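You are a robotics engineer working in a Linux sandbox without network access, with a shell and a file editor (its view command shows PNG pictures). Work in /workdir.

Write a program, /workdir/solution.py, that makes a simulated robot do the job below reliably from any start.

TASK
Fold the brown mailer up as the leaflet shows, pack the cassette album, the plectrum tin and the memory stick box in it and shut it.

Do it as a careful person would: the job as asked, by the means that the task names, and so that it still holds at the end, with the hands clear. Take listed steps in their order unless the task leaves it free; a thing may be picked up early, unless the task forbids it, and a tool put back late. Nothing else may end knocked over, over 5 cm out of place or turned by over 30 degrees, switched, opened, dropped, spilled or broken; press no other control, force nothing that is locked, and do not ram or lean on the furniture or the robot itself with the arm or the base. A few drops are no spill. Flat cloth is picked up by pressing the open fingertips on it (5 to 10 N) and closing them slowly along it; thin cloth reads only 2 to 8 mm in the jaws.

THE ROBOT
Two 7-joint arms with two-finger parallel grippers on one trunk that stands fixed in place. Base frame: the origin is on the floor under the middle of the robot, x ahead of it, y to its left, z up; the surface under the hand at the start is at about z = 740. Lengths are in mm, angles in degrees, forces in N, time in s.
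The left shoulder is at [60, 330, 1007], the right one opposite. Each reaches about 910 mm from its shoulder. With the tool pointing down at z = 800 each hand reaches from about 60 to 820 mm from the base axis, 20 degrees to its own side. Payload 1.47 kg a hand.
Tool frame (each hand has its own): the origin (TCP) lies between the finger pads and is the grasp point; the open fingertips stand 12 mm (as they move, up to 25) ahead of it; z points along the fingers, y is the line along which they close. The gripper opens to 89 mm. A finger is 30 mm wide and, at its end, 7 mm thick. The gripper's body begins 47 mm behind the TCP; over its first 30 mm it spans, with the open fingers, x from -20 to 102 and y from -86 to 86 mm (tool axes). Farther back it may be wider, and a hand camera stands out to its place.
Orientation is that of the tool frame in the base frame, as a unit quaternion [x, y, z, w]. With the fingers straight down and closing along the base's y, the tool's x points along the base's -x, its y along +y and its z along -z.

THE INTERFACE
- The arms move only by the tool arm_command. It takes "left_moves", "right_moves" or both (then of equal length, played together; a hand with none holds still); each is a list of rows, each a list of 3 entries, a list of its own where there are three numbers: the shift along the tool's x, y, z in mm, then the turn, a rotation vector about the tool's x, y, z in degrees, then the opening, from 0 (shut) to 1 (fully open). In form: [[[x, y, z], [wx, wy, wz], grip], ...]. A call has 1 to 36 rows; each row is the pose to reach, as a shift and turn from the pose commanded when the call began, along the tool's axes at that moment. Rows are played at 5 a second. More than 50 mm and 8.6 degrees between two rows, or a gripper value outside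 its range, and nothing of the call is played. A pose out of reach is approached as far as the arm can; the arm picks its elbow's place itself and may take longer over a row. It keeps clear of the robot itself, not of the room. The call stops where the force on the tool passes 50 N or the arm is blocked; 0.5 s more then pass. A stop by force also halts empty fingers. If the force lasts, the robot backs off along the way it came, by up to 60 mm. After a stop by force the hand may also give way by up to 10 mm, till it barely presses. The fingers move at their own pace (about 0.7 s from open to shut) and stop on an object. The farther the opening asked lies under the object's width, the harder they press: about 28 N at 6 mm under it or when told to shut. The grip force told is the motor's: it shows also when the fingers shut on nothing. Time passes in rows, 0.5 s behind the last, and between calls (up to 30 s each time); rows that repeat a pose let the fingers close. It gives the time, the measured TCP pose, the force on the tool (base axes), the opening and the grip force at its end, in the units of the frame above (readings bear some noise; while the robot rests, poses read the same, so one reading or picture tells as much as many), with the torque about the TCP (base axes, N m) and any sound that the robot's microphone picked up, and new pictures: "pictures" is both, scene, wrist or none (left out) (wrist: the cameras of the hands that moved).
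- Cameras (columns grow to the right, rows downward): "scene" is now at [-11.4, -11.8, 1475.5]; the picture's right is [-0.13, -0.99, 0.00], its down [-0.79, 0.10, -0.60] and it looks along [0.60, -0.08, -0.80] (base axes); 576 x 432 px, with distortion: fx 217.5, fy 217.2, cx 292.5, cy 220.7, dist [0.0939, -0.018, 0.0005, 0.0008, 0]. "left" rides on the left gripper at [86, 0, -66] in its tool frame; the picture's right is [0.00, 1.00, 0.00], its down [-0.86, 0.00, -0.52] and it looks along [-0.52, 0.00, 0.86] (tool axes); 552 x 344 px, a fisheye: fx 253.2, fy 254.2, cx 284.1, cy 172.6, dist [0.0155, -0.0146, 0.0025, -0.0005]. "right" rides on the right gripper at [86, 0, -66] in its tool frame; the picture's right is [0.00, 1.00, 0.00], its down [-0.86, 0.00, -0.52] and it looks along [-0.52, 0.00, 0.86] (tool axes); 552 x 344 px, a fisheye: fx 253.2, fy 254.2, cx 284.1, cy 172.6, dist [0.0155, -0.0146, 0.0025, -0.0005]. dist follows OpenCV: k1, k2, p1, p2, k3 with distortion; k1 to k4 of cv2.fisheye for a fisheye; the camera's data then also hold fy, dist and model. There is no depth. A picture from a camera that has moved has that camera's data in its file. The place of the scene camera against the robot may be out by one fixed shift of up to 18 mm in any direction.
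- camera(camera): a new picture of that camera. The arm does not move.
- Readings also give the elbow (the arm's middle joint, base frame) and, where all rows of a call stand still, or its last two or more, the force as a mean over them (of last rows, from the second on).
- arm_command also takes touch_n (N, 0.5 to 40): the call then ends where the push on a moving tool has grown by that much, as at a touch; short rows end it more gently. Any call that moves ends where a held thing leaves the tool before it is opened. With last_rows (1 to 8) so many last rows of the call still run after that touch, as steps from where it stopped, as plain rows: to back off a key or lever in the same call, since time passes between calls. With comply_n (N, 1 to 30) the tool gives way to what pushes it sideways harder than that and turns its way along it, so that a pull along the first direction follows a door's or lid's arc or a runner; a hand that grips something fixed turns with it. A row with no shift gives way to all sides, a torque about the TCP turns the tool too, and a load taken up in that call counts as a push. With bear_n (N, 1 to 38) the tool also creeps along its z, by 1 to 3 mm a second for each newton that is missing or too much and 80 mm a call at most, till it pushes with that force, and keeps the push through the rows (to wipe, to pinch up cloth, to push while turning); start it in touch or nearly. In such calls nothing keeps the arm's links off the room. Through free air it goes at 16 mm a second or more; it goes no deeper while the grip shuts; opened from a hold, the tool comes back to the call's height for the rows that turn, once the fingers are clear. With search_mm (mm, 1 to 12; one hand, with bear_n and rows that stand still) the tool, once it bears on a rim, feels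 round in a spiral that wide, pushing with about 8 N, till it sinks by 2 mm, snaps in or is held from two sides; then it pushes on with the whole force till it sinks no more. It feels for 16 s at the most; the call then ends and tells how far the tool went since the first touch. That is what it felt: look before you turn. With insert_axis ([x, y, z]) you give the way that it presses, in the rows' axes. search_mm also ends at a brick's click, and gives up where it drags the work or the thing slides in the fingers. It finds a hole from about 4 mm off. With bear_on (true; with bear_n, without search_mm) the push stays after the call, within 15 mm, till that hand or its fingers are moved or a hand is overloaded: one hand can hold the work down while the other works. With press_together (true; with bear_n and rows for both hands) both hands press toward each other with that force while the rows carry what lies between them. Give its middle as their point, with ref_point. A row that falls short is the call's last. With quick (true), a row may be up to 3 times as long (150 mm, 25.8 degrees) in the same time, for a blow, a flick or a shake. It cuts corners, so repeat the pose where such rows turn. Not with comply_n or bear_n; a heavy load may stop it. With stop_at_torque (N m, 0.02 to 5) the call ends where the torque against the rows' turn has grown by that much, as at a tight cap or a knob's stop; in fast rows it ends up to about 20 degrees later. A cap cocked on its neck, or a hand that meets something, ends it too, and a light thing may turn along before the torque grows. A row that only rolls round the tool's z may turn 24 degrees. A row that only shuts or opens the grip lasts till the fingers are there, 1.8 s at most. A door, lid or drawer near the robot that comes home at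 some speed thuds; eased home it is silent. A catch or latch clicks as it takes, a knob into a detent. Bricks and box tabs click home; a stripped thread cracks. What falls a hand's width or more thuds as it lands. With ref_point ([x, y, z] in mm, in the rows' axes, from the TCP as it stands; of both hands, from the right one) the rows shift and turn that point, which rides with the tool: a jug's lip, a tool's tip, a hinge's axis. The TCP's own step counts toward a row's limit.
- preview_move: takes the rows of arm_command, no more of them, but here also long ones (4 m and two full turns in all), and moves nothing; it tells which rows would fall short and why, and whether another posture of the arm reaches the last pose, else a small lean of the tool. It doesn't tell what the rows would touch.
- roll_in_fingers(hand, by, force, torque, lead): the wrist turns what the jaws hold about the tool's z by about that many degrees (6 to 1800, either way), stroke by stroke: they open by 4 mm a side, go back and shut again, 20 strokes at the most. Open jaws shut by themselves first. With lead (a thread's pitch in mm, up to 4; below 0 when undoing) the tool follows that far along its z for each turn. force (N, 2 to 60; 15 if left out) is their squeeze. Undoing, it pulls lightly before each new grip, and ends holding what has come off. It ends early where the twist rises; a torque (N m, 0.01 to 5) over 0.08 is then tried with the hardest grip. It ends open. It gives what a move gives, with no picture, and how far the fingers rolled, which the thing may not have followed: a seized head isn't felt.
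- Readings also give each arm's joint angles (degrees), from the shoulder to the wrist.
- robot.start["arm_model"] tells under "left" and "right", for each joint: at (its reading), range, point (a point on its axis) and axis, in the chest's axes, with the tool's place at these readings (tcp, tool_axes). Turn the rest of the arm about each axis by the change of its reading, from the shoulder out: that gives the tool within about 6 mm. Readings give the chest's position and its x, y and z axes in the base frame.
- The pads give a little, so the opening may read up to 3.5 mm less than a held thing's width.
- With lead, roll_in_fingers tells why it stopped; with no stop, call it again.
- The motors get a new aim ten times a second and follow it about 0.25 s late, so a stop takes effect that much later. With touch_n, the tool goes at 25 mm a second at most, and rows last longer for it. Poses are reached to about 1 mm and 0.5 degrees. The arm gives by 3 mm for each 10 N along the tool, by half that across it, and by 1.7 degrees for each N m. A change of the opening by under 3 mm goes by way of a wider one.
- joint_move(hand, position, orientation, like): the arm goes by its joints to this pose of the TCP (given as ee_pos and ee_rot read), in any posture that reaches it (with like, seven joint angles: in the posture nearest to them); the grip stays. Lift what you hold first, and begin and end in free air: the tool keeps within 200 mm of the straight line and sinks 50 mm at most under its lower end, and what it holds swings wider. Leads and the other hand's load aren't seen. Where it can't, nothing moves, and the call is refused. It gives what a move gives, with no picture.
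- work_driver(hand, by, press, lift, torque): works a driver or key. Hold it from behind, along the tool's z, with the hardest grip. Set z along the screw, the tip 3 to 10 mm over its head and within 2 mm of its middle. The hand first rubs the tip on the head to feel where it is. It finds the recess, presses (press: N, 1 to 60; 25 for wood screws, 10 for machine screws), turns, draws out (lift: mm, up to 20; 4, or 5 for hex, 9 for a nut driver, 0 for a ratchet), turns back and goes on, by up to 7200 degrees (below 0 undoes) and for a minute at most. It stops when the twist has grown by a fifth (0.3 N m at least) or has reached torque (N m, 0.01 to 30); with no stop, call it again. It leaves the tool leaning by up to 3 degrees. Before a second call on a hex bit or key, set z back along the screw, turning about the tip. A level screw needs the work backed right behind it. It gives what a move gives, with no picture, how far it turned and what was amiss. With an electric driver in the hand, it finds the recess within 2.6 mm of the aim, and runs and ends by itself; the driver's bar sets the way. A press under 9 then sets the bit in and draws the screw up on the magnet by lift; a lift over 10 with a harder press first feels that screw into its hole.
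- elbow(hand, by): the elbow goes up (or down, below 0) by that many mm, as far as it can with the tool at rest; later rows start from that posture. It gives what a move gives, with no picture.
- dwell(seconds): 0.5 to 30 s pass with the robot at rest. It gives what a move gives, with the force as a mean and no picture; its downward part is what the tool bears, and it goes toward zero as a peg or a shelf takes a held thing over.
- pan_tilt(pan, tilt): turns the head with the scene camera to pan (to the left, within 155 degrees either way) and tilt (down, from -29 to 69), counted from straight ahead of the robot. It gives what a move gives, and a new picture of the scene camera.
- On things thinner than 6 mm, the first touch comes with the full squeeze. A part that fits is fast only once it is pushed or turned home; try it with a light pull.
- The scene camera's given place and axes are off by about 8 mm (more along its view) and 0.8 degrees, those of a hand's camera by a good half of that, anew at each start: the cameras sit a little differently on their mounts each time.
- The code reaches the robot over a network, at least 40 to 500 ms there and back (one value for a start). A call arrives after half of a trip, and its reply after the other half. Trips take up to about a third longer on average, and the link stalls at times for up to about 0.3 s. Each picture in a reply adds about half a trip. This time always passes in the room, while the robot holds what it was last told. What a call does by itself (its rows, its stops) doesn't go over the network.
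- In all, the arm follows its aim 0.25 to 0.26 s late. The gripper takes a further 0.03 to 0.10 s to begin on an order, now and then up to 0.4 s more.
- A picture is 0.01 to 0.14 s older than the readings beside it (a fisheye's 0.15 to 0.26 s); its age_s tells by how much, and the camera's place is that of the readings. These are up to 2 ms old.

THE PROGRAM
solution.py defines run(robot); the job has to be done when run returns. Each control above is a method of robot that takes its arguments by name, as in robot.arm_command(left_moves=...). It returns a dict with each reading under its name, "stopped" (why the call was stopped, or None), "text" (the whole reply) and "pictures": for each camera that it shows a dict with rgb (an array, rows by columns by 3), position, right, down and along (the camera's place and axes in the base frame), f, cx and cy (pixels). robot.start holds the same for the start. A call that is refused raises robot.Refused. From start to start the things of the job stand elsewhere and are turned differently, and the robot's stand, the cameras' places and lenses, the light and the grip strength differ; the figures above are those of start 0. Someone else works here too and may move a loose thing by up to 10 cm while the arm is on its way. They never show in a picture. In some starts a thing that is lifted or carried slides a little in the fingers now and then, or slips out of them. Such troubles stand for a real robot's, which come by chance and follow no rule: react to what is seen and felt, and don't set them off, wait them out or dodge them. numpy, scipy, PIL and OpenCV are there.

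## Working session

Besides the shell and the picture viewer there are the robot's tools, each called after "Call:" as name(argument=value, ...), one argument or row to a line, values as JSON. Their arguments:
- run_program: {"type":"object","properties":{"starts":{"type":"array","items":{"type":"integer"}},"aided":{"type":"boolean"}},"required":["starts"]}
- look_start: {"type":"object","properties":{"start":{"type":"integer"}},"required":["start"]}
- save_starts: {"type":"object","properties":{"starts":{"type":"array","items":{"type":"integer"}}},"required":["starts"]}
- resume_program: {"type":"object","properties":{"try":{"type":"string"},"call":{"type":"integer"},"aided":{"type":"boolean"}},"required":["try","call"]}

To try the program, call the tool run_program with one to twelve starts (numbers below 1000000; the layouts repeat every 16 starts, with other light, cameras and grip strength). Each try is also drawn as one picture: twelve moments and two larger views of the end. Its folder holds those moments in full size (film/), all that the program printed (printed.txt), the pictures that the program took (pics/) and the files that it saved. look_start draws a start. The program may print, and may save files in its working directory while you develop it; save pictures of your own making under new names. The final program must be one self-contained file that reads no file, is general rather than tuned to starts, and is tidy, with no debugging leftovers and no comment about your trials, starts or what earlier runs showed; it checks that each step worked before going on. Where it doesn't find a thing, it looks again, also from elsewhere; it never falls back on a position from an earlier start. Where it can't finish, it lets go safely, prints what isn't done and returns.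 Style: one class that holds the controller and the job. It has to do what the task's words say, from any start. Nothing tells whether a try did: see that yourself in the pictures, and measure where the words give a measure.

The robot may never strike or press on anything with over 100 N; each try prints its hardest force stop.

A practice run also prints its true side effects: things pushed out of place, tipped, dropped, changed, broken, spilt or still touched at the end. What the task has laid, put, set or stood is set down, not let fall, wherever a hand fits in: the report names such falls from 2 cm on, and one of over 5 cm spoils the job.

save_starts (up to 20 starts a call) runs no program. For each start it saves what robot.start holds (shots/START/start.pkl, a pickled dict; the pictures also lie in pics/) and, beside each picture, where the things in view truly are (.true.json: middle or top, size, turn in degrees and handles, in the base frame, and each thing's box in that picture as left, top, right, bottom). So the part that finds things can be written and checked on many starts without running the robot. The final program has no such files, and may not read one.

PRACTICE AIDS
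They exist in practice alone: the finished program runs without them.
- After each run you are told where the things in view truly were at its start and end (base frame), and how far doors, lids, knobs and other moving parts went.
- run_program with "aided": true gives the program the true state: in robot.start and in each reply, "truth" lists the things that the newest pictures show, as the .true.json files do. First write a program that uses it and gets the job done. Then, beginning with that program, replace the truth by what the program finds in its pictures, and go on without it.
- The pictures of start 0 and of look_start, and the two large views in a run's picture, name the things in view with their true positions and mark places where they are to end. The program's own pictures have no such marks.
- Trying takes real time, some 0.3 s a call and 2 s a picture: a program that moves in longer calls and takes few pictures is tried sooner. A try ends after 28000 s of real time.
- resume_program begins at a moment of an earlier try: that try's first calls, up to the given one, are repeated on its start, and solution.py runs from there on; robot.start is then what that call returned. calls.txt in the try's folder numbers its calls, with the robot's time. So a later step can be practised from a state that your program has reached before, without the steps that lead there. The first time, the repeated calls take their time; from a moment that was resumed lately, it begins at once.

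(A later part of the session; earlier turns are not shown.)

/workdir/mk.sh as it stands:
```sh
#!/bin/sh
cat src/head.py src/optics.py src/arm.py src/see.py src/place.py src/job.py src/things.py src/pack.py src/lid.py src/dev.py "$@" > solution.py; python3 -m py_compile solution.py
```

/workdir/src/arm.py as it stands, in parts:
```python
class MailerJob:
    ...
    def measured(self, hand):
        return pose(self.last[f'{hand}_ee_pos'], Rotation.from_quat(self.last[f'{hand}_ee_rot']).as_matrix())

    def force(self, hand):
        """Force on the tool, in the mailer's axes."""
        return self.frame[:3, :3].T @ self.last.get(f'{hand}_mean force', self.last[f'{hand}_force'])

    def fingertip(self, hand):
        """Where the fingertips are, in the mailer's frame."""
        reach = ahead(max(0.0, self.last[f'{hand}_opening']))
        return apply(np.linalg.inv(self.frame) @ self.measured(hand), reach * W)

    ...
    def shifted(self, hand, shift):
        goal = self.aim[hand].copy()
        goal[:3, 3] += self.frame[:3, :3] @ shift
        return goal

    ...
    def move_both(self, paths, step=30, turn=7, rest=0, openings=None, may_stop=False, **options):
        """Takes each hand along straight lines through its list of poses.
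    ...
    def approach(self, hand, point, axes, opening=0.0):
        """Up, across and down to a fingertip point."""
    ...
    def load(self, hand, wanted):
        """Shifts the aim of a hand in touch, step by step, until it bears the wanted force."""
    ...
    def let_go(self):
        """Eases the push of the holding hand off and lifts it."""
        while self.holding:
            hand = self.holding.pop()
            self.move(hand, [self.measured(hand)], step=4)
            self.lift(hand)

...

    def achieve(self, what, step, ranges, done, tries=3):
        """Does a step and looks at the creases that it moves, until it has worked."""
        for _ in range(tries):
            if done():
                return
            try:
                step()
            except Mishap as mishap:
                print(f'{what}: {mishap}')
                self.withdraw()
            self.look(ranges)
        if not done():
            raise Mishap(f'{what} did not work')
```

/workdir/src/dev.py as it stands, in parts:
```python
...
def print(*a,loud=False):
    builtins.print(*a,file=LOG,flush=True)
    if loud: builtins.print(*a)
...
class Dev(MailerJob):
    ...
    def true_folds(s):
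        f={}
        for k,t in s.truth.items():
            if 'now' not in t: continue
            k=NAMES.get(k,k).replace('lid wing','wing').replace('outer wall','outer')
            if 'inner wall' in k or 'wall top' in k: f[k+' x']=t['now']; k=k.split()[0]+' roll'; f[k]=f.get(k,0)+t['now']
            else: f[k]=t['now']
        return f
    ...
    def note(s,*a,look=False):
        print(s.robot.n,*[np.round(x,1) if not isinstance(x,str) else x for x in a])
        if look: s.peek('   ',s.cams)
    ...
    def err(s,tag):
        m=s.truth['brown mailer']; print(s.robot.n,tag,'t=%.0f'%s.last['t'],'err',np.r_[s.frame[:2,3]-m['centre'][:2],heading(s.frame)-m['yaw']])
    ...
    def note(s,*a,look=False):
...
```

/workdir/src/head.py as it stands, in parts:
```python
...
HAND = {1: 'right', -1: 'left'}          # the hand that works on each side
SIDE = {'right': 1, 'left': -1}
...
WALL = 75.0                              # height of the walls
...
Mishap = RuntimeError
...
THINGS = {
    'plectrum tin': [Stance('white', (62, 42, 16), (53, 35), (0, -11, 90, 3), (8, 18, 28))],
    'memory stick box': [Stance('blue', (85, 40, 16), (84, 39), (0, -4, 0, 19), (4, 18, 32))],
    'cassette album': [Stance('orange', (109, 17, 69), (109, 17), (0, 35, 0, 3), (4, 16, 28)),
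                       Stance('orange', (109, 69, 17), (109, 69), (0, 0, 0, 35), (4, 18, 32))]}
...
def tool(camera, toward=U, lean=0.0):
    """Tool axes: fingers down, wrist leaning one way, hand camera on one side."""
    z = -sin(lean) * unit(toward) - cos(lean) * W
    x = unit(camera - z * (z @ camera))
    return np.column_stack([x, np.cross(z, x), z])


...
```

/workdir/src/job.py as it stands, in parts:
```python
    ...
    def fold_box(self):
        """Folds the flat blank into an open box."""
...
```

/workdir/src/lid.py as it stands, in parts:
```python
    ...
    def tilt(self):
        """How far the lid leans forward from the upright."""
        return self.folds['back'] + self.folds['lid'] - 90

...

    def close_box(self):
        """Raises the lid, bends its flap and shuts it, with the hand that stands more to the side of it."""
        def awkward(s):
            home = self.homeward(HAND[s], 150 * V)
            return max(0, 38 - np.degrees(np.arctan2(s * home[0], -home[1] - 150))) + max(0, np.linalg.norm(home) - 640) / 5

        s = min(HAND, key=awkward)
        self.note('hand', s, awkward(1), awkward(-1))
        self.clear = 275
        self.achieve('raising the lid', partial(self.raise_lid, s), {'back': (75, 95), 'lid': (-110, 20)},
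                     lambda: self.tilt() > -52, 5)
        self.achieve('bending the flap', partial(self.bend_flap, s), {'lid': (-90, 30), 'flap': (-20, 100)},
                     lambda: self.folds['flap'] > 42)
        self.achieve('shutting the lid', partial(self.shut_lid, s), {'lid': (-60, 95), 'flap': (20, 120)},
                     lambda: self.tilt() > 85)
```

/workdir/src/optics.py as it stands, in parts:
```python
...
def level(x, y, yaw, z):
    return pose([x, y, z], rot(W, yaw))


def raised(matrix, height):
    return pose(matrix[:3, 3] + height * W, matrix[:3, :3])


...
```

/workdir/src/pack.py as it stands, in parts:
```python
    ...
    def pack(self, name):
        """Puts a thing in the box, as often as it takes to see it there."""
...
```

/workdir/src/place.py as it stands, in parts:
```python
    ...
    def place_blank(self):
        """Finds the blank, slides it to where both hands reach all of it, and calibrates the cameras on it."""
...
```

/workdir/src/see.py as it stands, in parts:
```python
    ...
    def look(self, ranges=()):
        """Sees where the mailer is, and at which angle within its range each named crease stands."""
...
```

```bash
cd /workdir && python3 - <<'E'
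p='/workdir/src/lid.py'; t=open(p).read()
t=t.replace('''    def close_box(self):''','''    def press_tops(self):
        """Presses the tops of both side walls level."""
        for s, hand in HAND.items():
            self.approach(hand, np.array([84 * s, 0, WALL + 12]), tool(V))
        self.move_both({hand: [self.shifted(hand, -8 * W)] for hand in SIDE}, step=2, rest=3)
        for push, hand in product((12, 24, 34), SIDE):
            self.load(hand, push * W)
        self.note('tops', *[x for h in SIDE for x in (self.force(h), self.fingertip(h))])
        self.move_both({hand: [raised(self.measured(hand), 20)] for hand in SIDE}, step=3)

    def close_box(self):''')
t=t.rstrip('\n')+'''
        self.achieve('squaring the box', self.square_up, {'front': (75, 95), 'back': (75, 95), 'lid': (70, 100)},
                     lambda: min(self.folds['front'], self.folds['back']) > 88, 1, False)
        self.press_tops()
        self.look({'lid': (40, 100)})
        if self.tilt() < 85:
            raise Mishap('the lid did not stay shut')
'''
open(p,'w').write(t)
p='/workdir/src/arm.py'; t=open(p).read()
t=t.replace("def achieve(self, what, step, ranges, done, tries=3):","def achieve(self, what, step, ranges, done, tries=3, needed=True):").replace("        if not done():\n            raise","        if needed and not done():\n            raise")
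open(p,'w').write(t)
E
cat > x12.py <<'E'
def run(robot):
    j=Dev(robot); j.quiet=j.quiet+('height','slid','grasp','pry','top')
    try:
        j.place_blank(); j.err('placed')
        j.fold_box(); j.let_go(); j.look({'lid':(-120,-40)})
        for name in THINGS: j.pack(name)
        j.close_box()
        print('DONE',{''.join(w[0] for w in k.split()):round(v) for k,v in j.true_folds().items()},loud=True)
    except Mishap as e: print(j.robot.n,e,loud=True)
    j.robot.pan_tilt(pan=150,tilt=-20)
E
./mk.sh x12.py
```

```text
(no output)
```

Call:
run_program(
  starts=[16,23,25,29],
  aided=true,
)

```text
start 16: the program ran to its end; ended at 1302 s after 605 calls; force stops 0; side effects: none; picture: runs/084_start16/film.png
truly, at the start (base frame, mm): brown mailer middle [457.0, -91.0, 741.0], turned -57.0 degrees; cassette album middle [605.0, 224.0, 774.0], turned 14.0 degrees; brown mailer inside top [460.0, -89.0, 743.0], turned -57.0 degrees; plectrum tin middle [698.0, -332.0, 748.0], turned 170.0 degrees; memory stick box middle [416.0, -341.0, 748.0], turned 29.0 degrees; brown mailer left back ear middle [475.0, 52.0, 741.0], turned to 0.0 degrees (shut 90.0, open 0.0); brown mailer left wall top middle [366.0, 49.0, 741.0], turned to 0.0 degrees (shut 90.0, open 0.0); brown mailer left lid wing middle [556.0, 98.0, 741.0], turned to 0.0 degrees (shut 90.0, open 0.0); brown mailer left inner wall middle [345.0, 83.0, 741.0], turned to 0.0 degrees (shut 90.0, open 0.0); brown mailer left outer wall middle [388.0, 15.0, 741.0], turned to -0.0 degrees (shut 90.0, open 0.0); brown mailer back wall middle [536.0, -40.0, 741.0], turned to -0.0 degrees (shut 90.0, open 0.0); brown mailer lid middle [613.0, 10.0, 741.0], turned to -0.0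 degrees (shut 90.0, open 0.0); brown mailer left front ear middle [319.0, -48.0, 741.0], turned to -0.0 degrees (shut 90.0, open 0.0); green-dot piano key middle [420.0, -440.0, 748.0], turned -88.0 degrees; brown mailer right front ear middle [438.0, -234.0, 741.0], turned to -0.0 degrees (shut 90.0, open 0.0); black piano key middle [440.0, -492.0, 753.0], turned -89.0 degrees
truly, at the end (base frame, mm): brown mailer left wall top middle [451.0, 54.0, 816.0], turned to 91.1 degrees (shut 90.0, open 0.0); brown mailer right wall top middle [486.0, -113.0, 816.0], turned to 92.2 degrees (shut 90.0, open 0.0); brown mailer left outer wall middle [451.0, 57.0, 779.0], turned to 89.6 degrees (shut 90.0, open 0.0); brown mailer right outer wall middle [487.0, -116.0, 779.0], turned to 89.6 degrees (shut 90.0, open 0.0); brown mailer left inner wall middle [452.0, 50.0, 779.0], turned to 88.3 degrees (shut 90.0, open 0.0); brown mailer right inner wall middle [485.0, -109.0, 779.0], turned to 87.2 degrees (shut 90.0, open 0.0); yellow-dot piano key middle [590.0, -448.0, 748.0], turned -90.0 degrees; brown mailer lid middle [470.0, -29.0, 814.0], turned to 92.0 degrees (shut 90.0, open 0.0); green-dot piano key middle [420.0, -440.0, 748.0], turned -88.0 degrees; black piano key middle [440.0, -492.0, 753.0], turned -89.0 degrees; brown mailer front wall middle [414.0, -41.0, 779.0], turned to 90.2 degrees (shut 90.0, open 0.0); microphone body middle [670.0, 390.0, 799.0], turned -90.0 degrees; microphone cradle middle [600.0, 440.0, 763.0], turned -90.0 degrees; red-dot piano key middle [420.0, -547.0, 748.0], turned -92.0 degrees; mesh grille middle [685.0, 460.0, 766.0], turned -90.0 degrees; blue-dot piano key middle [420.0, -601.0, 748.0], turned -89.0 degrees
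truly, parts that move: brown mailer left back ear turns from 90 (shut) to 0 (open) degrees: 0 at the start, -66.2 to 141.5 on the way, 89.5 at the end; brown mailer left wall top turns from 90 (shut) to 0 (open) degrees: 0 at the start, 0 to 91.8 on the way, 91.1 at the end; brown mailer left lid wing turns from 90 (shut) to 0 (open) degrees: 0 at the start, 0 to 163.1 on the way, 89.3 at the end; brown mailer left inner wall turns from 90 (shut) to 0 (open) degrees: 0 at the start, -0.1 to 122.2 on the way, 88.3 at the end; brown mailer left outer wall turns from 90 (shut) to 0 (open) degrees: -0 at the start, -0.3 to 90.4 on the way, 89.6 at the end; brown mailer back wall turns from 90 (shut) to 0 (open) degrees: -0 at the start, -0.1 to 157.6 on the way, 90.2 at the end; brown mailer lid turns from 90 (shut) to 0 (open) degrees: -0 at the start, -134.3 to 98.5 on the way, 92 at the end; brown mailer left front ear turns from 90 (shut) to 0 (open) degrees: -0 at the start, -27.8 to 139.9 on the way, 89.5 at the end
DONE {'lbe': 90, 'lwtx': 91, 'lr': 179, 'lw': 89, 'liwx': 88, 'lo': 90, 'b': 84, 'l': 92, 'lfe': 90, 'rfe': 90, 'riwx': 87, 'rr': 179, 'rbe': 90, 'ro': 90, 'rwtx': 92, 'rw': 95, 'f': 59}

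start 23: the program ran to its end; ended at 1436 s after 679 calls; force stops 0; side effects: none; picture: runs/084_start23/film.png
truly, at the start (base frame, mm): brown mailer middle [555.0, 129.0, 741.0], turned -108.0 degrees; cassette album middle [668.0, 421.0, 774.0], turned -12.0 degrees; brown mailer inside top [559.0, 128.0, 743.0], turned -108.0 degrees; plectrum tin middle [683.0, -122.0, 748.0], turned -76.0 degrees; memory stick box middle [424.0, -164.0, 748.0], turned 37.0 degrees; brown mailer right inner wall middle [491.0, -68.0, 741.0], turned to 0.0 degrees (shut 90.0, open 0.0); green-dot piano key middle [470.0, -290.0, 748.0], turned -88.0 degrees; brown mailer right wall top middle [504.0, -30.0, 741.0], turned to 0.0 degrees (shut 90.0, open 0.0); brown mailer left front ear middle [501.0, 262.0, 741.0], turned to -0.0 degrees (shut 90.0, open 0.0); brown mailer front wall middle [466.0, 158.0, 741.0], turned to -0.0 degrees (shut 90.0, open 0.0); brown mailer right outer wall middle [516.0, 9.0, 741.0], turned to -0.0 degrees (shut 90.0, open 0.0); black piano key middle [490.0, -342.0, 753.0], turned -89.0 degrees; brown mailer right front ear middle [433.0, 53.0, 741.0], turned to -0.0 degrees (shut 90.0, open 0.0); brown mailer left outer wall middle [594.0, 249.0, 741.0], turned to -0.0 degrees (shut 90.0, open 0.0); brown mailer left wall top middle [607.0, 287.0, 741.0], turned to 0.0 degrees (shut 90.0, open 0.0); brown mailer right back ear middle [609.0, -5.0, 741.0], turned to 0.0 degrees (shut 90.0, open 0.0)
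truly, at the end (base frame, mm): brown mailer left wall top middle [458.0, 148.0, 816.0], turned to 93.1 degrees (shut 90.0, open 0.0); brown mailer right wall top middle [507.0, -15.0, 817.0], turned to 90.2 degrees (shut 90.0, open 0.0); brown mailer left outer wall middle [457.0, 152.0, 779.0], turned to 89.7 degrees (shut 90.0, open 0.0); brown mailer left lid wing middle [463.0, 142.0, 786.0], turned to 89.3 degrees (shut 90.0, open 0.0); brown mailer right outer wall middle [508.0, -18.0, 779.0], turned to 89.6 degrees (shut 90.0, open 0.0); brown mailer right inner wall middle [506.0, -11.0, 780.0], turned to 89.3 degrees (shut 90.0, open 0.0); yellow-dot piano key middle [640.0, -298.0, 748.0], turned -90.0 degrees; green-dot piano key middle [470.0, -290.0, 748.0], turned -88.0 degrees; black piano key middle [490.0, -342.0, 753.0], turned -89.0 degrees; brown mailer lid middle [484.0, 67.0, 814.0], turned to 92.4 degrees (shut 90.0, open 0.0); black piano key middle [660.0, -353.0, 753.0], turned -92.0 degrees; brown mailer front wall middle [429.0, 51.0, 779.0], turned to 90.5 degrees (shut 90.0, open 0.0); red-dot piano key middle [470.0, -397.0, 748.0], turned -92.0 degrees; blue-dot piano key middle [470.0, -451.0, 748.0], turned -89.0 degrees; microphone body middle [720.0, 540.0, 799.0], turned -90.0 degrees; microphone cradle middle [650.0, 590.0, 763.0], turned -90.0 degrees
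truly, parts that move: brown mailer right inner wall turns from 90 (shut) to 0 (open) degrees: 0 at the start, -0.1 to 122.4 on the way, 89.3 at the end; brown mailer right wall top turns from 90 (shut) to 0 (open) degrees: 0 at the start, 0 to 91.1 on the way, 90.2 at the end; brown mailer left front ear turns from 90 (shut) to 0 (open) degrees: -0 at the start, -28.1 to 143.4 on the way, 89.5 at the end; brown mailer front wall turns from 90 (shut) to 0 (open) degrees: -0 at the start, -0 to 148.6 on the way, 90.5 at the end; brown mailer right outer wall turns from 90 (shut) to 0 (open) degrees: -0 at the start, -0.3 to 90.4 on the way, 89.6 at the end; brown mailer right front ear turns from 90 (shut) to 0 (open) degrees: -0 at the start, -28.1 to 134.2 on the way, 89.5 at the end; brown mailer left outer wall turns from 90 (shut) to 0 (open) degrees: -0 at the start, -0.2 to 90.4 on the way, 89.7 at the end; brown mailer left wall top turns from 90 (shut) to 0 (open) degrees: 0 at the start, 0 to 94 on the way, 93.1 at the end
DONE {'riwx': 89, 'rr': 180, 'rwtx': 90, 'lfe': 90, 'f': 82, 'ro': 90, 'rfe': 90, 'lo': 90, 'lwtx': 93, 'lr': 179, 'rbe': 90, 'liwx': 86, 'b': 90, 'rw': 92, 'l': 92, 'lbe': 90, 'lw': 89}

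start 25: the program ran to its end; ended at 1513 s after 664 calls; force stops 0; side effects: none; picture: runs/084_start25/film.png
truly, at the start (base frame, mm): brown mailer middle [604.0, -122.0, 741.0], turned -39.0 degrees; cassette album middle [693.0, 179.0, 774.0], turned 1.0 degrees; brown mailer inside top [607.0, -119.0, 743.0], turned -39.0 degrees; plectrum tin middle [527.0, -392.0, 748.0], turned 69.0 degrees; memory stick box middle [356.0, -375.0, 748.0], turned 15.0 degrees; green-dot piano key middle [420.0, -490.0, 748.0], turned -88.0 degrees; black piano key middle [440.0, -542.0, 753.0], turned -89.0 degrees; yellow-dot piano key middle [590.0, -498.0, 748.0], turned -90.0 degrees; red-dot piano key middle [420.0, -597.0, 748.0], turned -92.0 degrees; black piano key middle [610.0, -553.0, 753.0], turned -92.0 degrees; brown mailer left inner wall middle [442.0, 7.0, 741.0], turned to 0.0 degrees (shut 90.0, open 0.0); brown mailer left wall top middle [474.0, -18.0, 741.0], turned to 0.0 degrees (shut 90.0, open 0.0); purple-dot piano key middle [590.0, -600.0, 748.0], turned -88.0 degrees; brown mailer left outer wall middle [506.0, -44.0, 741.0], turned to -0.0 degrees (shut 90.0, open 0.0); blue-dot piano key middle [420.0, -651.0, 748.0], turned -89.0 degrees; brown mailer right front ear middle [633.0, -263.0, 741.0], turned to -0.0 degrees (shut 90.0, open 0.0)
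truly, at the end (base frame, mm): brown mailer right wall top middle [460.0, -107.0, 816.0], turned to 91.2 degrees (shut 90.0, open 0.0); brown mailer left wall top middle [428.0, 60.0, 816.0], turned to 93.3 degrees (shut 90.0, open 0.0); brown mailer right outer wall middle [461.0, -111.0, 779.0], turned to 89.6 degrees (shut 90.0, open 0.0); brown mailer left outer wall middle [427.0, 63.0, 779.0], turned to 89.7 degrees (shut 90.0, open 0.0); brown mailer lid middle [445.0, -23.0, 814.0], turned to 92.2 degrees (shut 90.0, open 0.0); green-dot piano key middle [420.0, -490.0, 748.0], turned -88.0 degrees; microphone cradle middle [600.0, 390.0, 763.0], turned -90.0 degrees; brown mailer front wall middle [388.0, -34.0, 779.0], turned to 90.2 degrees (shut 90.0, open 0.0); microphone body middle [670.0, 340.0, 799.0], turned -90.0 degrees; black piano key middle [440.0, -542.0, 753.0], turned -89.0 degrees; mesh grille middle [685.0, 410.0, 766.0], turned -90.0 degrees; red-dot piano key middle [420.0, -597.0, 748.0], turned -92.0 degrees
truly, parts that move: brown mailer left inner wall turns from 90 (shut) to 0 (open) degrees: 0 at the start, 0 to 121.3 on the way, 97.2 at the end; brown mailer left wall top turns from 90 (shut) to 0 (open) degrees: 0 at the start, -0.4 to 94.2 on the way, 93.3 at the end; brown mailer left outer wall turns from 90 (shut) to 0 (open) degrees: -0 at the start, -0.3 to 90.4 on the way, 89.7 at the end; brown mailer right front ear turns from 90 (shut) to 0 (open) degrees: -0 at the start, -27.8 to 136.5 on the way, 89.5 at the end; brown mailer left front ear turns from 90 (shut) to 0 (open) degrees: -0 at the start, -27.8 to 141.6 on the way, 89.5 at the end; brown mailer left back ear turns from 90 (shut) to 0 (open) degrees: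 0 at the start, -67.6 to 142.2 on the way, 89.5 at the end; brown mailer front wall turns from 90 (shut) to 0 (open) degrees: 0 at the start, 0 to 148.6 on the way, 90.2 at the end; brown mailer right outer wall turns from 90 (shut) to 0 (open) degrees: -0 at the start, -0.3 to 90.4 on the way, 89.6 at the end
DONE {'liwx': 97, 'lr': 190, 'lwtx': 93, 'lo': 90, 'rfe': 90, 'f': 81, 'riwx': 88, 'rr': 180, 'rbe': 90, 'b': 85, 'ro': 90, 'rwtx': 91, 'rw': 95, 'l': 92, 'lbe': 90, 'lw': 89, 'lfe': 90}

start 29: the program ran to its end; ended at 1403 s after 628 calls; force stops 0; side effects: none; picture: runs/084_start29/film.png
truly, at the start (base frame, mm): brown mailer middle [376.0, 30.0, 741.0], turned -118.0 degrees; cassette album middle [540.0, 320.0, 774.0], turned -29.0 degrees; brown mailer inside top [380.0, 29.0, 743.0], turned -118.0 degrees; plectrum tin middle [433.0, -240.0, 748.0], turned 106.0 degrees; memory stick box middle [247.0, -264.0, 748.0], turned 103.0 degrees; brown mailer left wall top middle [454.0, 178.0, 741.0], turned to 0.0 degrees (shut 90.0, open 0.0); brown mailer left outer wall middle [435.0, 142.0, 741.0], turned to -0.0 degrees (shut 90.0, open 0.0); brown mailer left inner wall middle [473.0, 214.0, 741.0], turned to 0.0 degrees (shut 90.0, open 0.0); brown mailer left front ear middle [346.0, 171.0, 741.0], turned to -0.0 degrees (shut 90.0, open 0.0); brown mailer left back ear middle [510.0, 85.0, 741.0], turned to 0.0 degrees (shut 90.0, open 0.0); brown mailer front wall middle [293.0, 74.0, 741.0], turned to -0.0 degrees (shut 90.0, open 0.0); brown mailer right back ear middle [407.0, -110.0, 741.0], turned to 0.0 degrees (shut 90.0, open 0.0); brown mailer right lid wing middle [492.0, -149.0, 741.0], turned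 to 0.0 degrees (shut 90.0, open 0.0); brown mailer back wall middle [460.0, -13.0, 741.0], turned to -0.0 degrees (shut 90.0, open 0.0); brown mailer left lid wing middle [590.0, 37.0, 741.0], turned to 0.0 degrees (shut 90.0, open 0.0); yellow-dot piano key middle [490.0, -348.0, 748.0], turned -90.0 degrees
truly, at the end (base frame, mm): brown mailer right wall top middle [385.0, 3.0, 816.0], turned to 93.2 degrees (shut 90.0, open 0.0); brown mailer left wall top middle [415.0, 171.0, 816.0], turned to 90.5 degrees (shut 90.0, open 0.0); brown mailer right outer wall middle [385.0, -1.0, 779.0], turned to 89.7 degrees (shut 90.0, open 0.0); brown mailer left outer wall middle [415.0, 174.0, 779.0], turned to 89.6 degrees (shut 90.0, open 0.0); microphone body middle [570.0, 490.0, 799.0], turned -90.0 degrees; brown mailer right inner wall middle [386.0, 7.0, 779.0], turned to 86.2 degrees (shut 90.0, open 0.0); green-dot piano key middle [320.0, -341.0, 748.0], turned -88.0 degrees; brown mailer lid middle [401.0, 86.0, 814.0], turned to 92.1 degrees (shut 90.0, open 0.0); yellow-dot piano key middle [490.0, -348.0, 748.0], turned -90.0 degrees; brown mailer front wall middle [345.0, 96.0, 779.0], turned to 90.2 degrees (shut 90.0, open 0.0); black piano key middle [510.0, -403.0, 753.0], turned -92.0 degrees; purple-dot piano key middle [490.0, -450.0, 748.0], turned -88.0 degrees
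truly, parts that move: brown mailer left wall top turns from 90 (shut) to 0 (open) degrees: 0 at the start, 0 to 91.3 on the way, 90.5 at the end; brown mailer left outer wall turns from 90 (shut) to 0 (open) degrees: -0 at the start, -0.2 to 90.4 on the way, 89.6 at the end; brown mailer left inner wall turns from 90 (shut) to 0 (open) degrees: 0 at the start, -0.1 to 122.5 on the way, 89 at the end; brown mailer left front ear turns from 90 (shut) to 0 (open) degrees: -0 at the start, -27.8 to 141.1 on the way, 89.5 at the end; brown mailer left back ear turns from 90 (shut) to 0 (open) degrees: 0 at the start, -62.7 to 140.5 on the way, 89.5 at the end; brown mailer front wall turns from 90 (shut) to 0 (open) degrees: -0 at the start, -0 to 148.4 on the way, 90.2 at the end; brown mailer right back ear turns from 90 (shut) to 0 (open) degrees: 0 at the start, -62.7 to 145.8 on the way, 89.5 at the end; brown mailer right lid wing turns from 90 (shut) to 0 (open) degrees: 0 at the start, 0 to 162.9 on the way, 89.3 at the end
DONE {'lwtx': 90, 'lr': 180, 'lo': 90, 'liwx': 89, 'lfe': 90, 'lbe': 90, 'f': 60, 'rbe': 90, 'rw': 89, 'b': 84, 'lw': 90, 'riwx': 86, 'rr': 179, 'ro': 90, 'rwtx': 93, 'l': 92, 'rfe': 90}
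```

```bash
cd /workdir; for s in 16 23 25 29; do echo == $s; grep -vE "seen|inhand|picked| peak |load" runs/084_start$s/log.txt | cut -c1-130 | tail -n +1 | awk '{print}' | grep -vE "^[0-9]+ (pinch|raised|returned|d |down|led|pressed)" | head -70; done | head -200
```

```text
== 16
3 place [ 443.  -107.2  -57.5] [433.  -17.2 -90.5] 0.4 12
43 place [458.9 -30.5 -80.8] [428.9  -0.5 -89.8] 0.1 4
48 placed t=108 err [-0.2  0.3  0.2]
77 LOOK t=175 q=0.37 [459.6 -32.  -80.4] err [-0.4 -0.  -0.4]  rw=92(96)
110 LOOK t=250 q=0.38 [460.2 -29.2 -81.2] err [-0.8  0.8 -0.2]  lw=94(96)
136 LOOK t=301 q=0.38 [460.8 -30.2 -81.1] err [-0.2 -1.2 -0.1]  f=12(14)
169 LOOK t=369 q=0.33 [459.4 -28.4 -81.2] err [-0.6  0.6 -0.2]  b=80(80) l=-88(-88) fp=3 rbe=-37(-36) lbe=-37
200 LOOK t=438 q=0.38 [462.8 -28.9 -80.4] err [-0.2 -0.9 -0.4]  f=89(88) rfe=-12(-13) lfe=-11(-13)
210 LOOK t=468 q=0.39 [462.8 -28.2 -80.6] err [-0.2 -0.2 -0.6]  f=77(76) rfe=76(78)
220 LOOK t=498 q=0.40 [462.9 -28.1 -80.7] err [-0.1 -0.1 -0.7]  b=81(80) rbe=81(83)
248 LOOK t=553 q=0.39 [463.3 -27.7 -80.2] err [ 0.3  1.3 -0.2]  f=72(72) lfe=80(80)
258 LOOK t=584 q=0.39 [463.7 -27.6 -80. ] err [-0.3  1.4  0. ]  b=73(71) lbe=82(82)
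267 LOOK t=603 q=0.39 [464.9 -26.8 -80.3] err [-0.1  1.2 -0.3]  f=89(89)
280 LOOK t=631 q=0.41 [460.9 -27.2 -79.3] err [-0.1  0.8 -0.3]  b=82(82) l=-88(-87)
307 LOOK t=684 q=0.34 [461.1 -27.  -79.4] err [ 0.1  2.  -0.4]  lr=24
324 LOOK t=714 q=0.41 [461.5 -27.2 -79.1] err [ 0.5  1.8 -0.1]  
  ! 339 heard: click, click
345 LOOK t=761 q=0.40 [460.9 -27.6 -79.2] err [-0.1  1.4 -0.2]  lo=91 b=84(83) f=84(84)
373 LOOK t=815 q=0.41 [462.  -28.1 -79.6] err [ 1.   0.9 -0.6]  rr=18
  ! 383 heard: click, click
390 LOOK t=856 q=0.40 [462.4 -29.5 -79.1] err [ 1.4 -0.5 -0.1]  ro=91 b=85(83) f=84(84)
396 LOOK t=866 q=0.42 [462.1 -29.1 -79.4] err [ 1.1 -0.1 -0.4]  l=-88
421 packed 1748 452.0 -30.0 751.0 0
445 packed 2308 457.0 -28.0 767.0 0
472 packed 1876 501.0 -22.0 777.0 0
472 hand -1 12.4 0.4
488 LOOK t=1048 q=0.38 [467.4 -30.4 -78.9] err [ 1.4 -0.4  0.1]  b=85(83) l=-66(-84)
502 LOOK t=1076 q=0.38 [469.7 -32.3 -78.3] err [ 0.7 -0.3 -0.3]  b=84 l=-40
527 LOOK t=1132 q=0.37 [470.2 -31.1 -78.3] err [ 1.2 -0.1 -0.3]  l=-27(-25) fp=64(59)
549 LOOK t=1194 q=0.49 [469.6 -29.7 -78.6] err [ 1.6  0.3 -0.6]  l=94(98) fp=120
558 squeezed [ 2.1  4.6 -1.6] [28.3 70.9 68.9] [-2.2 -4.2 -0.5] [ 28.  -70.9  68.3]
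566 LOOK t=1231 q=0.47 [469.4 -29.5 -78. ] err [ 1.4  0.5 -0. ]  f=89(90) b=90 l=88(92)
596 tops [-0. -1. 32.] [83.  -0.4 77.5] [ 0.3 -1.  32.4] [-83.7  -0.5  77.5]
604 LOOK t=1294 q=0.49 [469.6 -29.6 -78.2] err [ 1.6  0.4 -0.2]  l=93(92)
DONE {'lbe': 90, 'lwtx': 91, 'lr': 179, 'lw': 89, 'liwx': 88, 'lo': 90, 'b': 84, 'l': 92, 'lfe': 90, 'rfe': 90, 'riwx': 87, 'rr': 
== 23
3 place [ 567.1  140.4 -108.3] [487.1  90.4 -69.3] 6.3 14
41 place [512.5  92.4 -87.3] [472.5  92.4 -75.3] 3.7 5
63 place [492.1  92.2 -82.9] [472.1  62.2 -73.9] 3.3 4
84 place [481.   72.  -77.8] [481.   62.  -74.8] 3.6 2
110 placed t=242 err [ 0.6 -1.4 -0.2]
139 LOOK t=308 q=0.34 [481.9  66.3 -75.8] err [-0.1 -0.7  0.2]  rw=89(93)
174 LOOK t=386 q=0.35 [482.7  67.2 -76.3] err [ 0.7 -0.8  0.7]  lw=93(96)
202 LOOK t=440 q=0.38 [482.7  67.1 -76.4] err [ 0.7 -0.9  0.6]  f=11(15)
234 LOOK t=505 q=0.29 [483.2  66.6 -76.4] err [ 1.2 -0.4  0.6]  b=79(80) l=-89(-88) fp=3 rbe=-35(-35) lbe=-37
268 LOOK t=575 q=0.39 [485.2  68.2 -75.5] err [ 0.2 -0.8  0.5]  f=90(89) rfe=-14(-13) lfe=-12(-14)
278 LOOK t=607 q=0.39 [484.5  68.5 -75.6] err [-0.5 -0.5  0.4]  f=76(76) rfe=75(78)
288 LOOK t=636 q=0.39 [484.5  68.  -75.7] err [-0.5 -1.   0.3]  b=80(80) rbe=84(86)
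316 LOOK t=691 q=0.38 [486.   67.8 -75.3] err [ 1.  -0.2  0.7]  f=72(72) lfe=82(82)
326 LOOK t=722 q=0.37 [485.6  68.5 -75.3] err [0.6 0.5 0.7]  b=71(70) lbe=83
335 LOOK t=741 q=0.37 [486.1  69.4 -75.6] err [0.1 0.4 0.4]  f=90(89)
348 LOOK t=769 q=0.39 [482.4  69.2 -74.4] err [1.4 1.2 0.6]  b=81(81) l=-89(-88)
376 LOOK t=819 q=0.32 [482.1  69.4 -74.4] err [0.1 1.4 0.6]  lr=20
  ! 408 heard: click, click
414 LOOK t=891 q=0.38 [481.8  67.8 -74.2] err [-0.2 -0.2 -0.2]  lo=90 b=83(83) f=86(86)
445 LOOK t=948 q=0.42 [483.3  69.2 -74.1] err [ 1.3  0.2 -0.1]  rr=17
  ! 454 heard: click, click
464 LOOK t=993 q=0.42 [483.   67.8 -73.9] err [-0.  -0.2  0.1]  ro=89 b=84(83) f=87(86)
470 LOOK t=1003 q=0.41 [483.9  67.  -73.7] err [ 0.9 -1.   0.3]  l=-89
496 packed 1856 472.0 63.0 751.0 0
523 packed 2552 482.0 63.0 767.0 0
547 packed 2468 520.0 76.0 777.0 0
547 hand -1 26.3 0.0
561 LOOK t=1182 q=0.37 [484.3  67.3 -73.8] err [ 0.3 -0.7  0.2]  b=84(83) l=-67(-86)
575 LOOK t=1210 q=0.34 [485.2  64.4 -72.4] err [ 0.2 -0.6  0.6]  b=84 l=-42
600 LOOK t=1268 q=0.33 [485.4  64.9 -72.1] err [ 1.4 -1.1  0.9]  l=-29(-28) fp=63(60)
623 LOOK t=1330 q=0.50 [483.6  65.8 -72.6] err [ 0.6 -1.2  0.4]  l=99(98) fp=78(82)
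632 squeezed [-0.   3.3  0.8] [28.1 70.5 68.6] [-0.5 -5.8  2.3] [ 28.2 -70.9  67.9]
640 LOOK t=1368 q=0.47 [484.   66.2 -72.8] err [ 1.  -0.8  0.2]  f=91(90) b=89(90) l=93(92)
670 tops [ 0.4  0.4 31.4] [82.9 -0.  77.6] [-0.2  0.2 32.5] [-83.6   0.1  77.2]
678 LOOK t=1430 q=0.48 [483.1  66.1 -73. ] err [ 0.1 -0.9  0. ]  l=93(92)
DONE {'riwx': 89, 'rr': 180, 'rwtx': 90, 'lfe': 90, 'f': 82, 'ro': 90, 'rfe': 90, 'lo': 90, 'lwtx': 93, 'lr': 179, 'rbe': 90, 'liw
== 25
3 place [ 593.6 -131.5  -38.7] [423.6 -31.5 -86.7] 0.6 18
44 place [491.1 -66.7 -68.3] [431.1 -16.7 -86.3] 0.2 7
64 place [455.1 -30.9 -78.1] [425.1 -20.9 -87.1] 0.2 4
85 place [440.1 -24.3 -81.7] [430.1 -14.3 -87.7] 0.1 3
90 placed t=231 err [-0.5 -0.5 -0.7]
118 LOOK t=299 q=0.38 [440.8 -25.8 -81. ] err [-0.2  0.2 -0. ]  rw=95(96)
152 LOOK t=381 q=0.34 [440.5 -24.7 -81.7] err [-0.5 -0.7 -0.7]  lw=94(96)
180 LOOK t=438 q=0.38 [440.7 -24.8 -81.3] err [-0.3  0.2 -0.3]  f=12(14)
213 LOOK t=508 q=0.31 [439.9 -24.7 -81.6] err [-1.1  0.3 -0.6]  b=81(81) l=-92(-90) fp=6 rbe=-39(-37) lbe=-39
245 LOOK t=582 q=0.40 [443.5 -23.6 -80.9] err [-0.5  0.4  0.1]  f=89(88) rfe=-13(-13) lfe=-11(-13)
255 LOOK t=614 q=0.40 [442.9 -23.3 -81.1] err [-0.1  0.7 -0.1]  f=76(76) rfe=78(79)
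265 LOOK t=646 q=0.41 [443.3 -23.5 -81.1] err [ 0.3  0.5 -0.1]  b=82(80) rbe=85(85)
293 LOOK t=704 q=0.37 [443.3 -23.9 -80.8] err [0.3 0.1 0.2]  f=71(71) lfe=81(81)
303 LOOK t=736 q=0.37 [443.5 -23.5 -80.7] err [0.5 0.5 0.3]  b=74(72) lbe=83(83)
312 LOOK t=759 q=0.38 [444.9 -23.4 -81. ] err [ 0.9  0.6 -0. ]  f=89(89)
325 LOOK t=790 q=0.38 [441.8 -23.4 -80.3] err [-0.2  0.6 -0.3]  b=83(82) l=-90(-87)
353 LOOK t=845 q=0.32 [442.  -22.4 -80.5] err [ 0.   1.6 -0.5]  lr=23
  ! 390 heard: click, click
399 LOOK t=933 q=0.38 [441.9 -22.8 -80.8] err [-0.1  1.2 -0.8]  lo=92 b=85(83) f=85(85)
427 LOOK t=989 q=0.44 [442.8 -21.7 -80.6] err [ 0.8  1.3 -0.6]  rr=20
  ! 436 heard: click, click
445 LOOK t=1035 q=0.42 [442.8 -22.8 -80.4] err [ 0.8  0.2 -0.4]  ro=90 b=85(84) f=85(85)
451 LOOK t=1044 q=0.42 [442.9 -23.1 -80.8] err [ 0.9  0.9 -0.8]  l=-90
476 packed 1524 433.0 -24.0 751.0 0
500 packed 2548 438.0 -24.0 767.0 0
527 packed 3612 444.0 -24.0 783.0 90
527 hand -1 8.8 0.0
542 LOOK t=1231 q=0.37 [443.6 -24.4 -80.2] err [ 1.6 -0.4 -0.2]  b=86(84) l=-67(-64)
556 LOOK t=1262 q=0.34 [445.2 -25.6 -79.1] err [ 1.2  0.4 -0.1]  b=85 l=-43(-40)
581 LOOK t=1320 q=0.33 [445.3 -25.2 -78.6] err [ 1.3 -0.2  0.4]  l=-28(-27) fp=65(60)
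604 LOOK t=1388 q=0.49 [444.6 -23.7 -79.1] err [ 1.6  0.3 -0.1]  l=93(98) fp=118(81)
613 squeezed [-1.   4.9 -0.7] [28.6 71.4 69.1] [-2.  -5.1  1.1] [ 28.5 -70.4  68.5]
621 LOOK t=1432 q=0.48 [444.8 -23.5 -79. ] err [ 1.8  0.5 -0. ]  f=91(90) b=89 l=94(92)
655 tops [-0.7  2.1 32.2] [84.2  0.5 77.6] [ 0.6  0.3 32.3] [-82.6  -0.6  77.1]
663 LOOK t=1505 q=0.48 [443.7 -23.8 -79.2] err [ 0.7  0.2 -0.2]  l=94(92)
DONE {'liwx': 97, 'lr': 190, 'lwtx': 93, 'lo': 90, 'rfe': 90, 'f': 81, 'riwx': 88, 'rr': 180, 'rbe': 90, 'b': 85, 'ro': 90, 'rwtx'
== 29
3 place [ 356.6   32.3 -117.8] [376.6  92.3 -90.8] 3.9 10
45 place [398.2  84.8 -98.6] [408.2  94.8 -92.6] 1.9 3
50 placed t=111 err [ 0.2 -0.1 -0.6]
77 LOOK t=180 q=0.36 [398.4  84.2 -98.1] err [ 0.4  0.2 -0.1]  rw=92(96)
111 LOOK t=260 q=0.38 [398.2  85.  -98.5] err [ 0.2 -0.  -0.5]  lw=95(98)
140 LOOK t=321 q=0.39 [398.3  85.2 -98.2] err [ 0.3  0.2 -0.2]  f=13(15)
173 LOOK t=391 q=0.30 [397.7  85.6 -98.4] err [-0.3  0.6 -0.4]  b=80(80) l=-93(-91) fp=4 rbe=-35(-34) lbe=-36
206 LOOK t=466 q=0.38 [399.5  85.6 -98. ] err [0.5 0.6 0. ]  f=90(88) rfe=-13(-13) lfe=-11(-13)
216 LOOK t=498 q=0.39 [399.5  86.2 -98.1] err [ 0.5  1.2 -0.1]  f=77(76) rfe=77(79)
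226 LOOK t=532 q=0.41 [399.7  85.6 -98.1] err [-0.3  0.6 -0.1]  b=81(80) rbe=84(86)
255 LOOK t=591 q=0.39 [400.   85.5 -97.9] err [1.  0.5 0.1]  f=73(72) lfe=80(81)
265 LOOK t=622 q=0.39 [400.4  85.2 -97.8] err [1.4 0.2 0.2]  b=73(72) lbe=80(82)
274 LOOK t=644 q=0.39 [401.5  84.8 -98.2] err [ 0.5 -0.2 -0.2]  f=90(89)
288 LOOK t=677 q=0.42 [397.8  84.9 -97.5] err [-0.2 -0.1 -0.5]  b=81(82) l=-90(-88)
316 LOOK t=734 q=0.33 [398.   85.1 -97.6] err [ 0.   0.1 -0.6]  lr=20
  ! 349 heard: click, click
358 LOOK t=816 q=0.40 [398.2  84.7 -97.6] err [ 0.2  0.7 -0.6]  lo=90 b=84(84) f=86(84)
387 LOOK t=872 q=0.43 [398.2  85.6 -97.6] err [ 0.2 -0.4 -0.6]  rr=18
  ! 397 heard: click, click
405 LOOK t=918 q=0.43 [398.5  86.2 -97.6] err [0.5 0.2 0.4]  ro=90 b=84(84) f=86(85)
411 LOOK t=928 q=0.43 [398.8  85.5 -97.9] err [0.8 0.5 0.1]  l=-90
437 packed 1628 391.0 87.0 751.0 0
464 packed 1948 395.0 86.0 767.0 0
488 packed 2172 437.0 80.0 777.0 0
488 hand 1 0.0 9.8
504 LOOK t=1124 q=0.39 [402.2  86.4 -98.7] err [ 0.2  0.4 -0.7]  b=85(84) l=-70(-87)
518 LOOK t=1153 q=0.39 [ 402.2   89.4 -100. ] err [ 0.2  0.4 -1. ]  b=85 l=-46
544 LOOK t=1213 q=0.41 [402.1  89.1 -99.8] err [ 0.1  1.1 -0.8]  l=-30(-29) fp=65(60)
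567 LOOK t=1280 q=0.50 [401.6  87.7 -99.8] err [ 0.6  0.7 -0.8]  l=94(98) fp=118
576 squeezed [-0.5  5.6  0.1] [28.5 71.2 68.7] [ 0.4 -5.8  2.7] [ 28.1 -70.3  68. ]
584 LOOK t=1321 q=0.49 [ 402.5   87.5 -100.6] err [ 1.5  0.5 -1.6]  f=91(90) b=90 l=93(92)
619 tops [-0.1  0.5 31.3] [82.9  0.2 77.6] [-0.2  0.4 32.2] [-83.3  -0.4  77.7]
627 LOOK t=1395 q=0.49 [ 400.7   87.1 -100.4] err [-0.3  0.1 -1.4]  l=93(92)
DONE {'lwtx': 90, 'lr': 180, 'lo': 90, 'liwx': 89, 'lfe': 90, 'lbe': 90, 'f': 60, 'rbe': 90, 'rw': 89, 'b': 84, 'lw': 90, 'riwx': 
```

View /workdir/runs/084_start25/film.png

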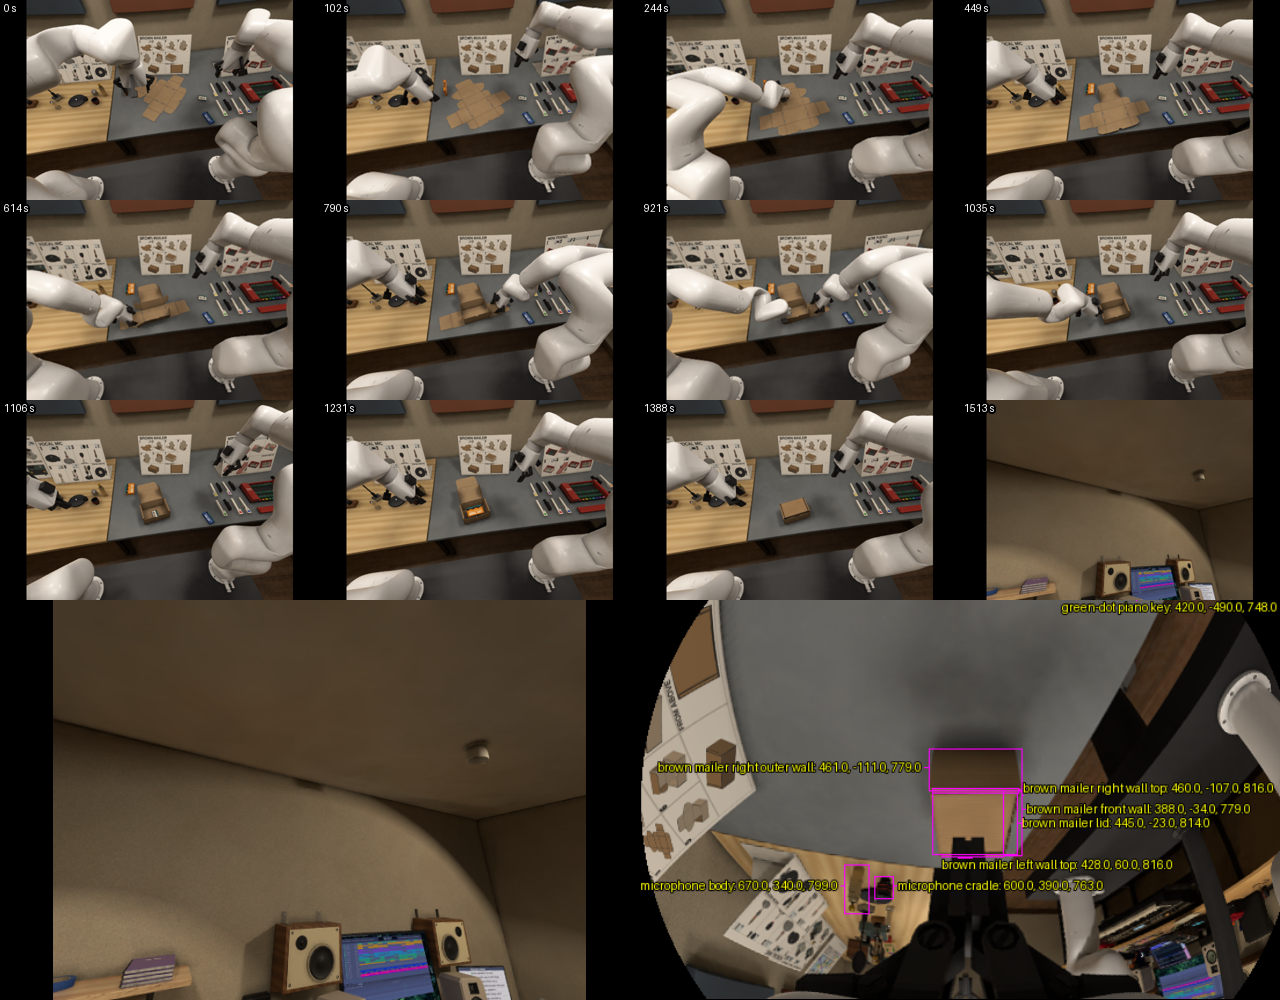

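```bash
cd /workdir && ls && wc -l src/*.py && cat mk.sh && cat x12.py
```

```text
__pycache__
cam.py
clear.py
d1.py
d2.py
d3.py
g.py
kin.py
lib.py
mk.sh
mock.py
model.py
o1.py
o10.py
o11.py
o12.py
o13.py
o14.py
o2.py
o3.py
o4.py
o5.py
o6.py
o7.py
o8.py
o9.py
off.py
old
ops.py
pics
r2.py
r3.py
reach.py
runs
shots
solution.py
src
start0
tools_view.py
v
x0.py
x1.py
x10.py
x11.py
x12.py
x2.py
x3.py
x4.py
x5.py
x6.py
x7.py
x8.py
x9.py
  262 src/arm.py
   97 src/dev.py
  134 src/head.py
  254 src/job.py
  132 src/lid.py
   70 src/optics.py
  178 src/pack.py
  127 src/place.py
  163 src/see.py
   67 src/things.py
 1484 total
#!/bin/sh
cat src/head.py src/optics.py src/arm.py src/see.py src/place.py src/job.py src/things.py src/pack.py src/lid.py src/dev.py "$@" > solution.py; python3 -m py_compile solution.py
def run(robot):
    j=Dev(robot); j.quiet=j.quiet+('height','slid','grasp','pry','top')
    try:
        j.place_blank(); j.err('placed')
        j.fold_box(); j.let_go(); j.look({'lid':(-120,-40)})
        for name in THINGS: j.pack(name)
        j.close_box()
        print('DONE',{''.join(w[0] for w in k.split()):round(v) for k,v in j.true_folds().items()},loud=True)
    except Mishap as e: print(j.robot.n,e,loud=True)
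    j.robot.pan_tilt(pan=150,tilt=-20)
```

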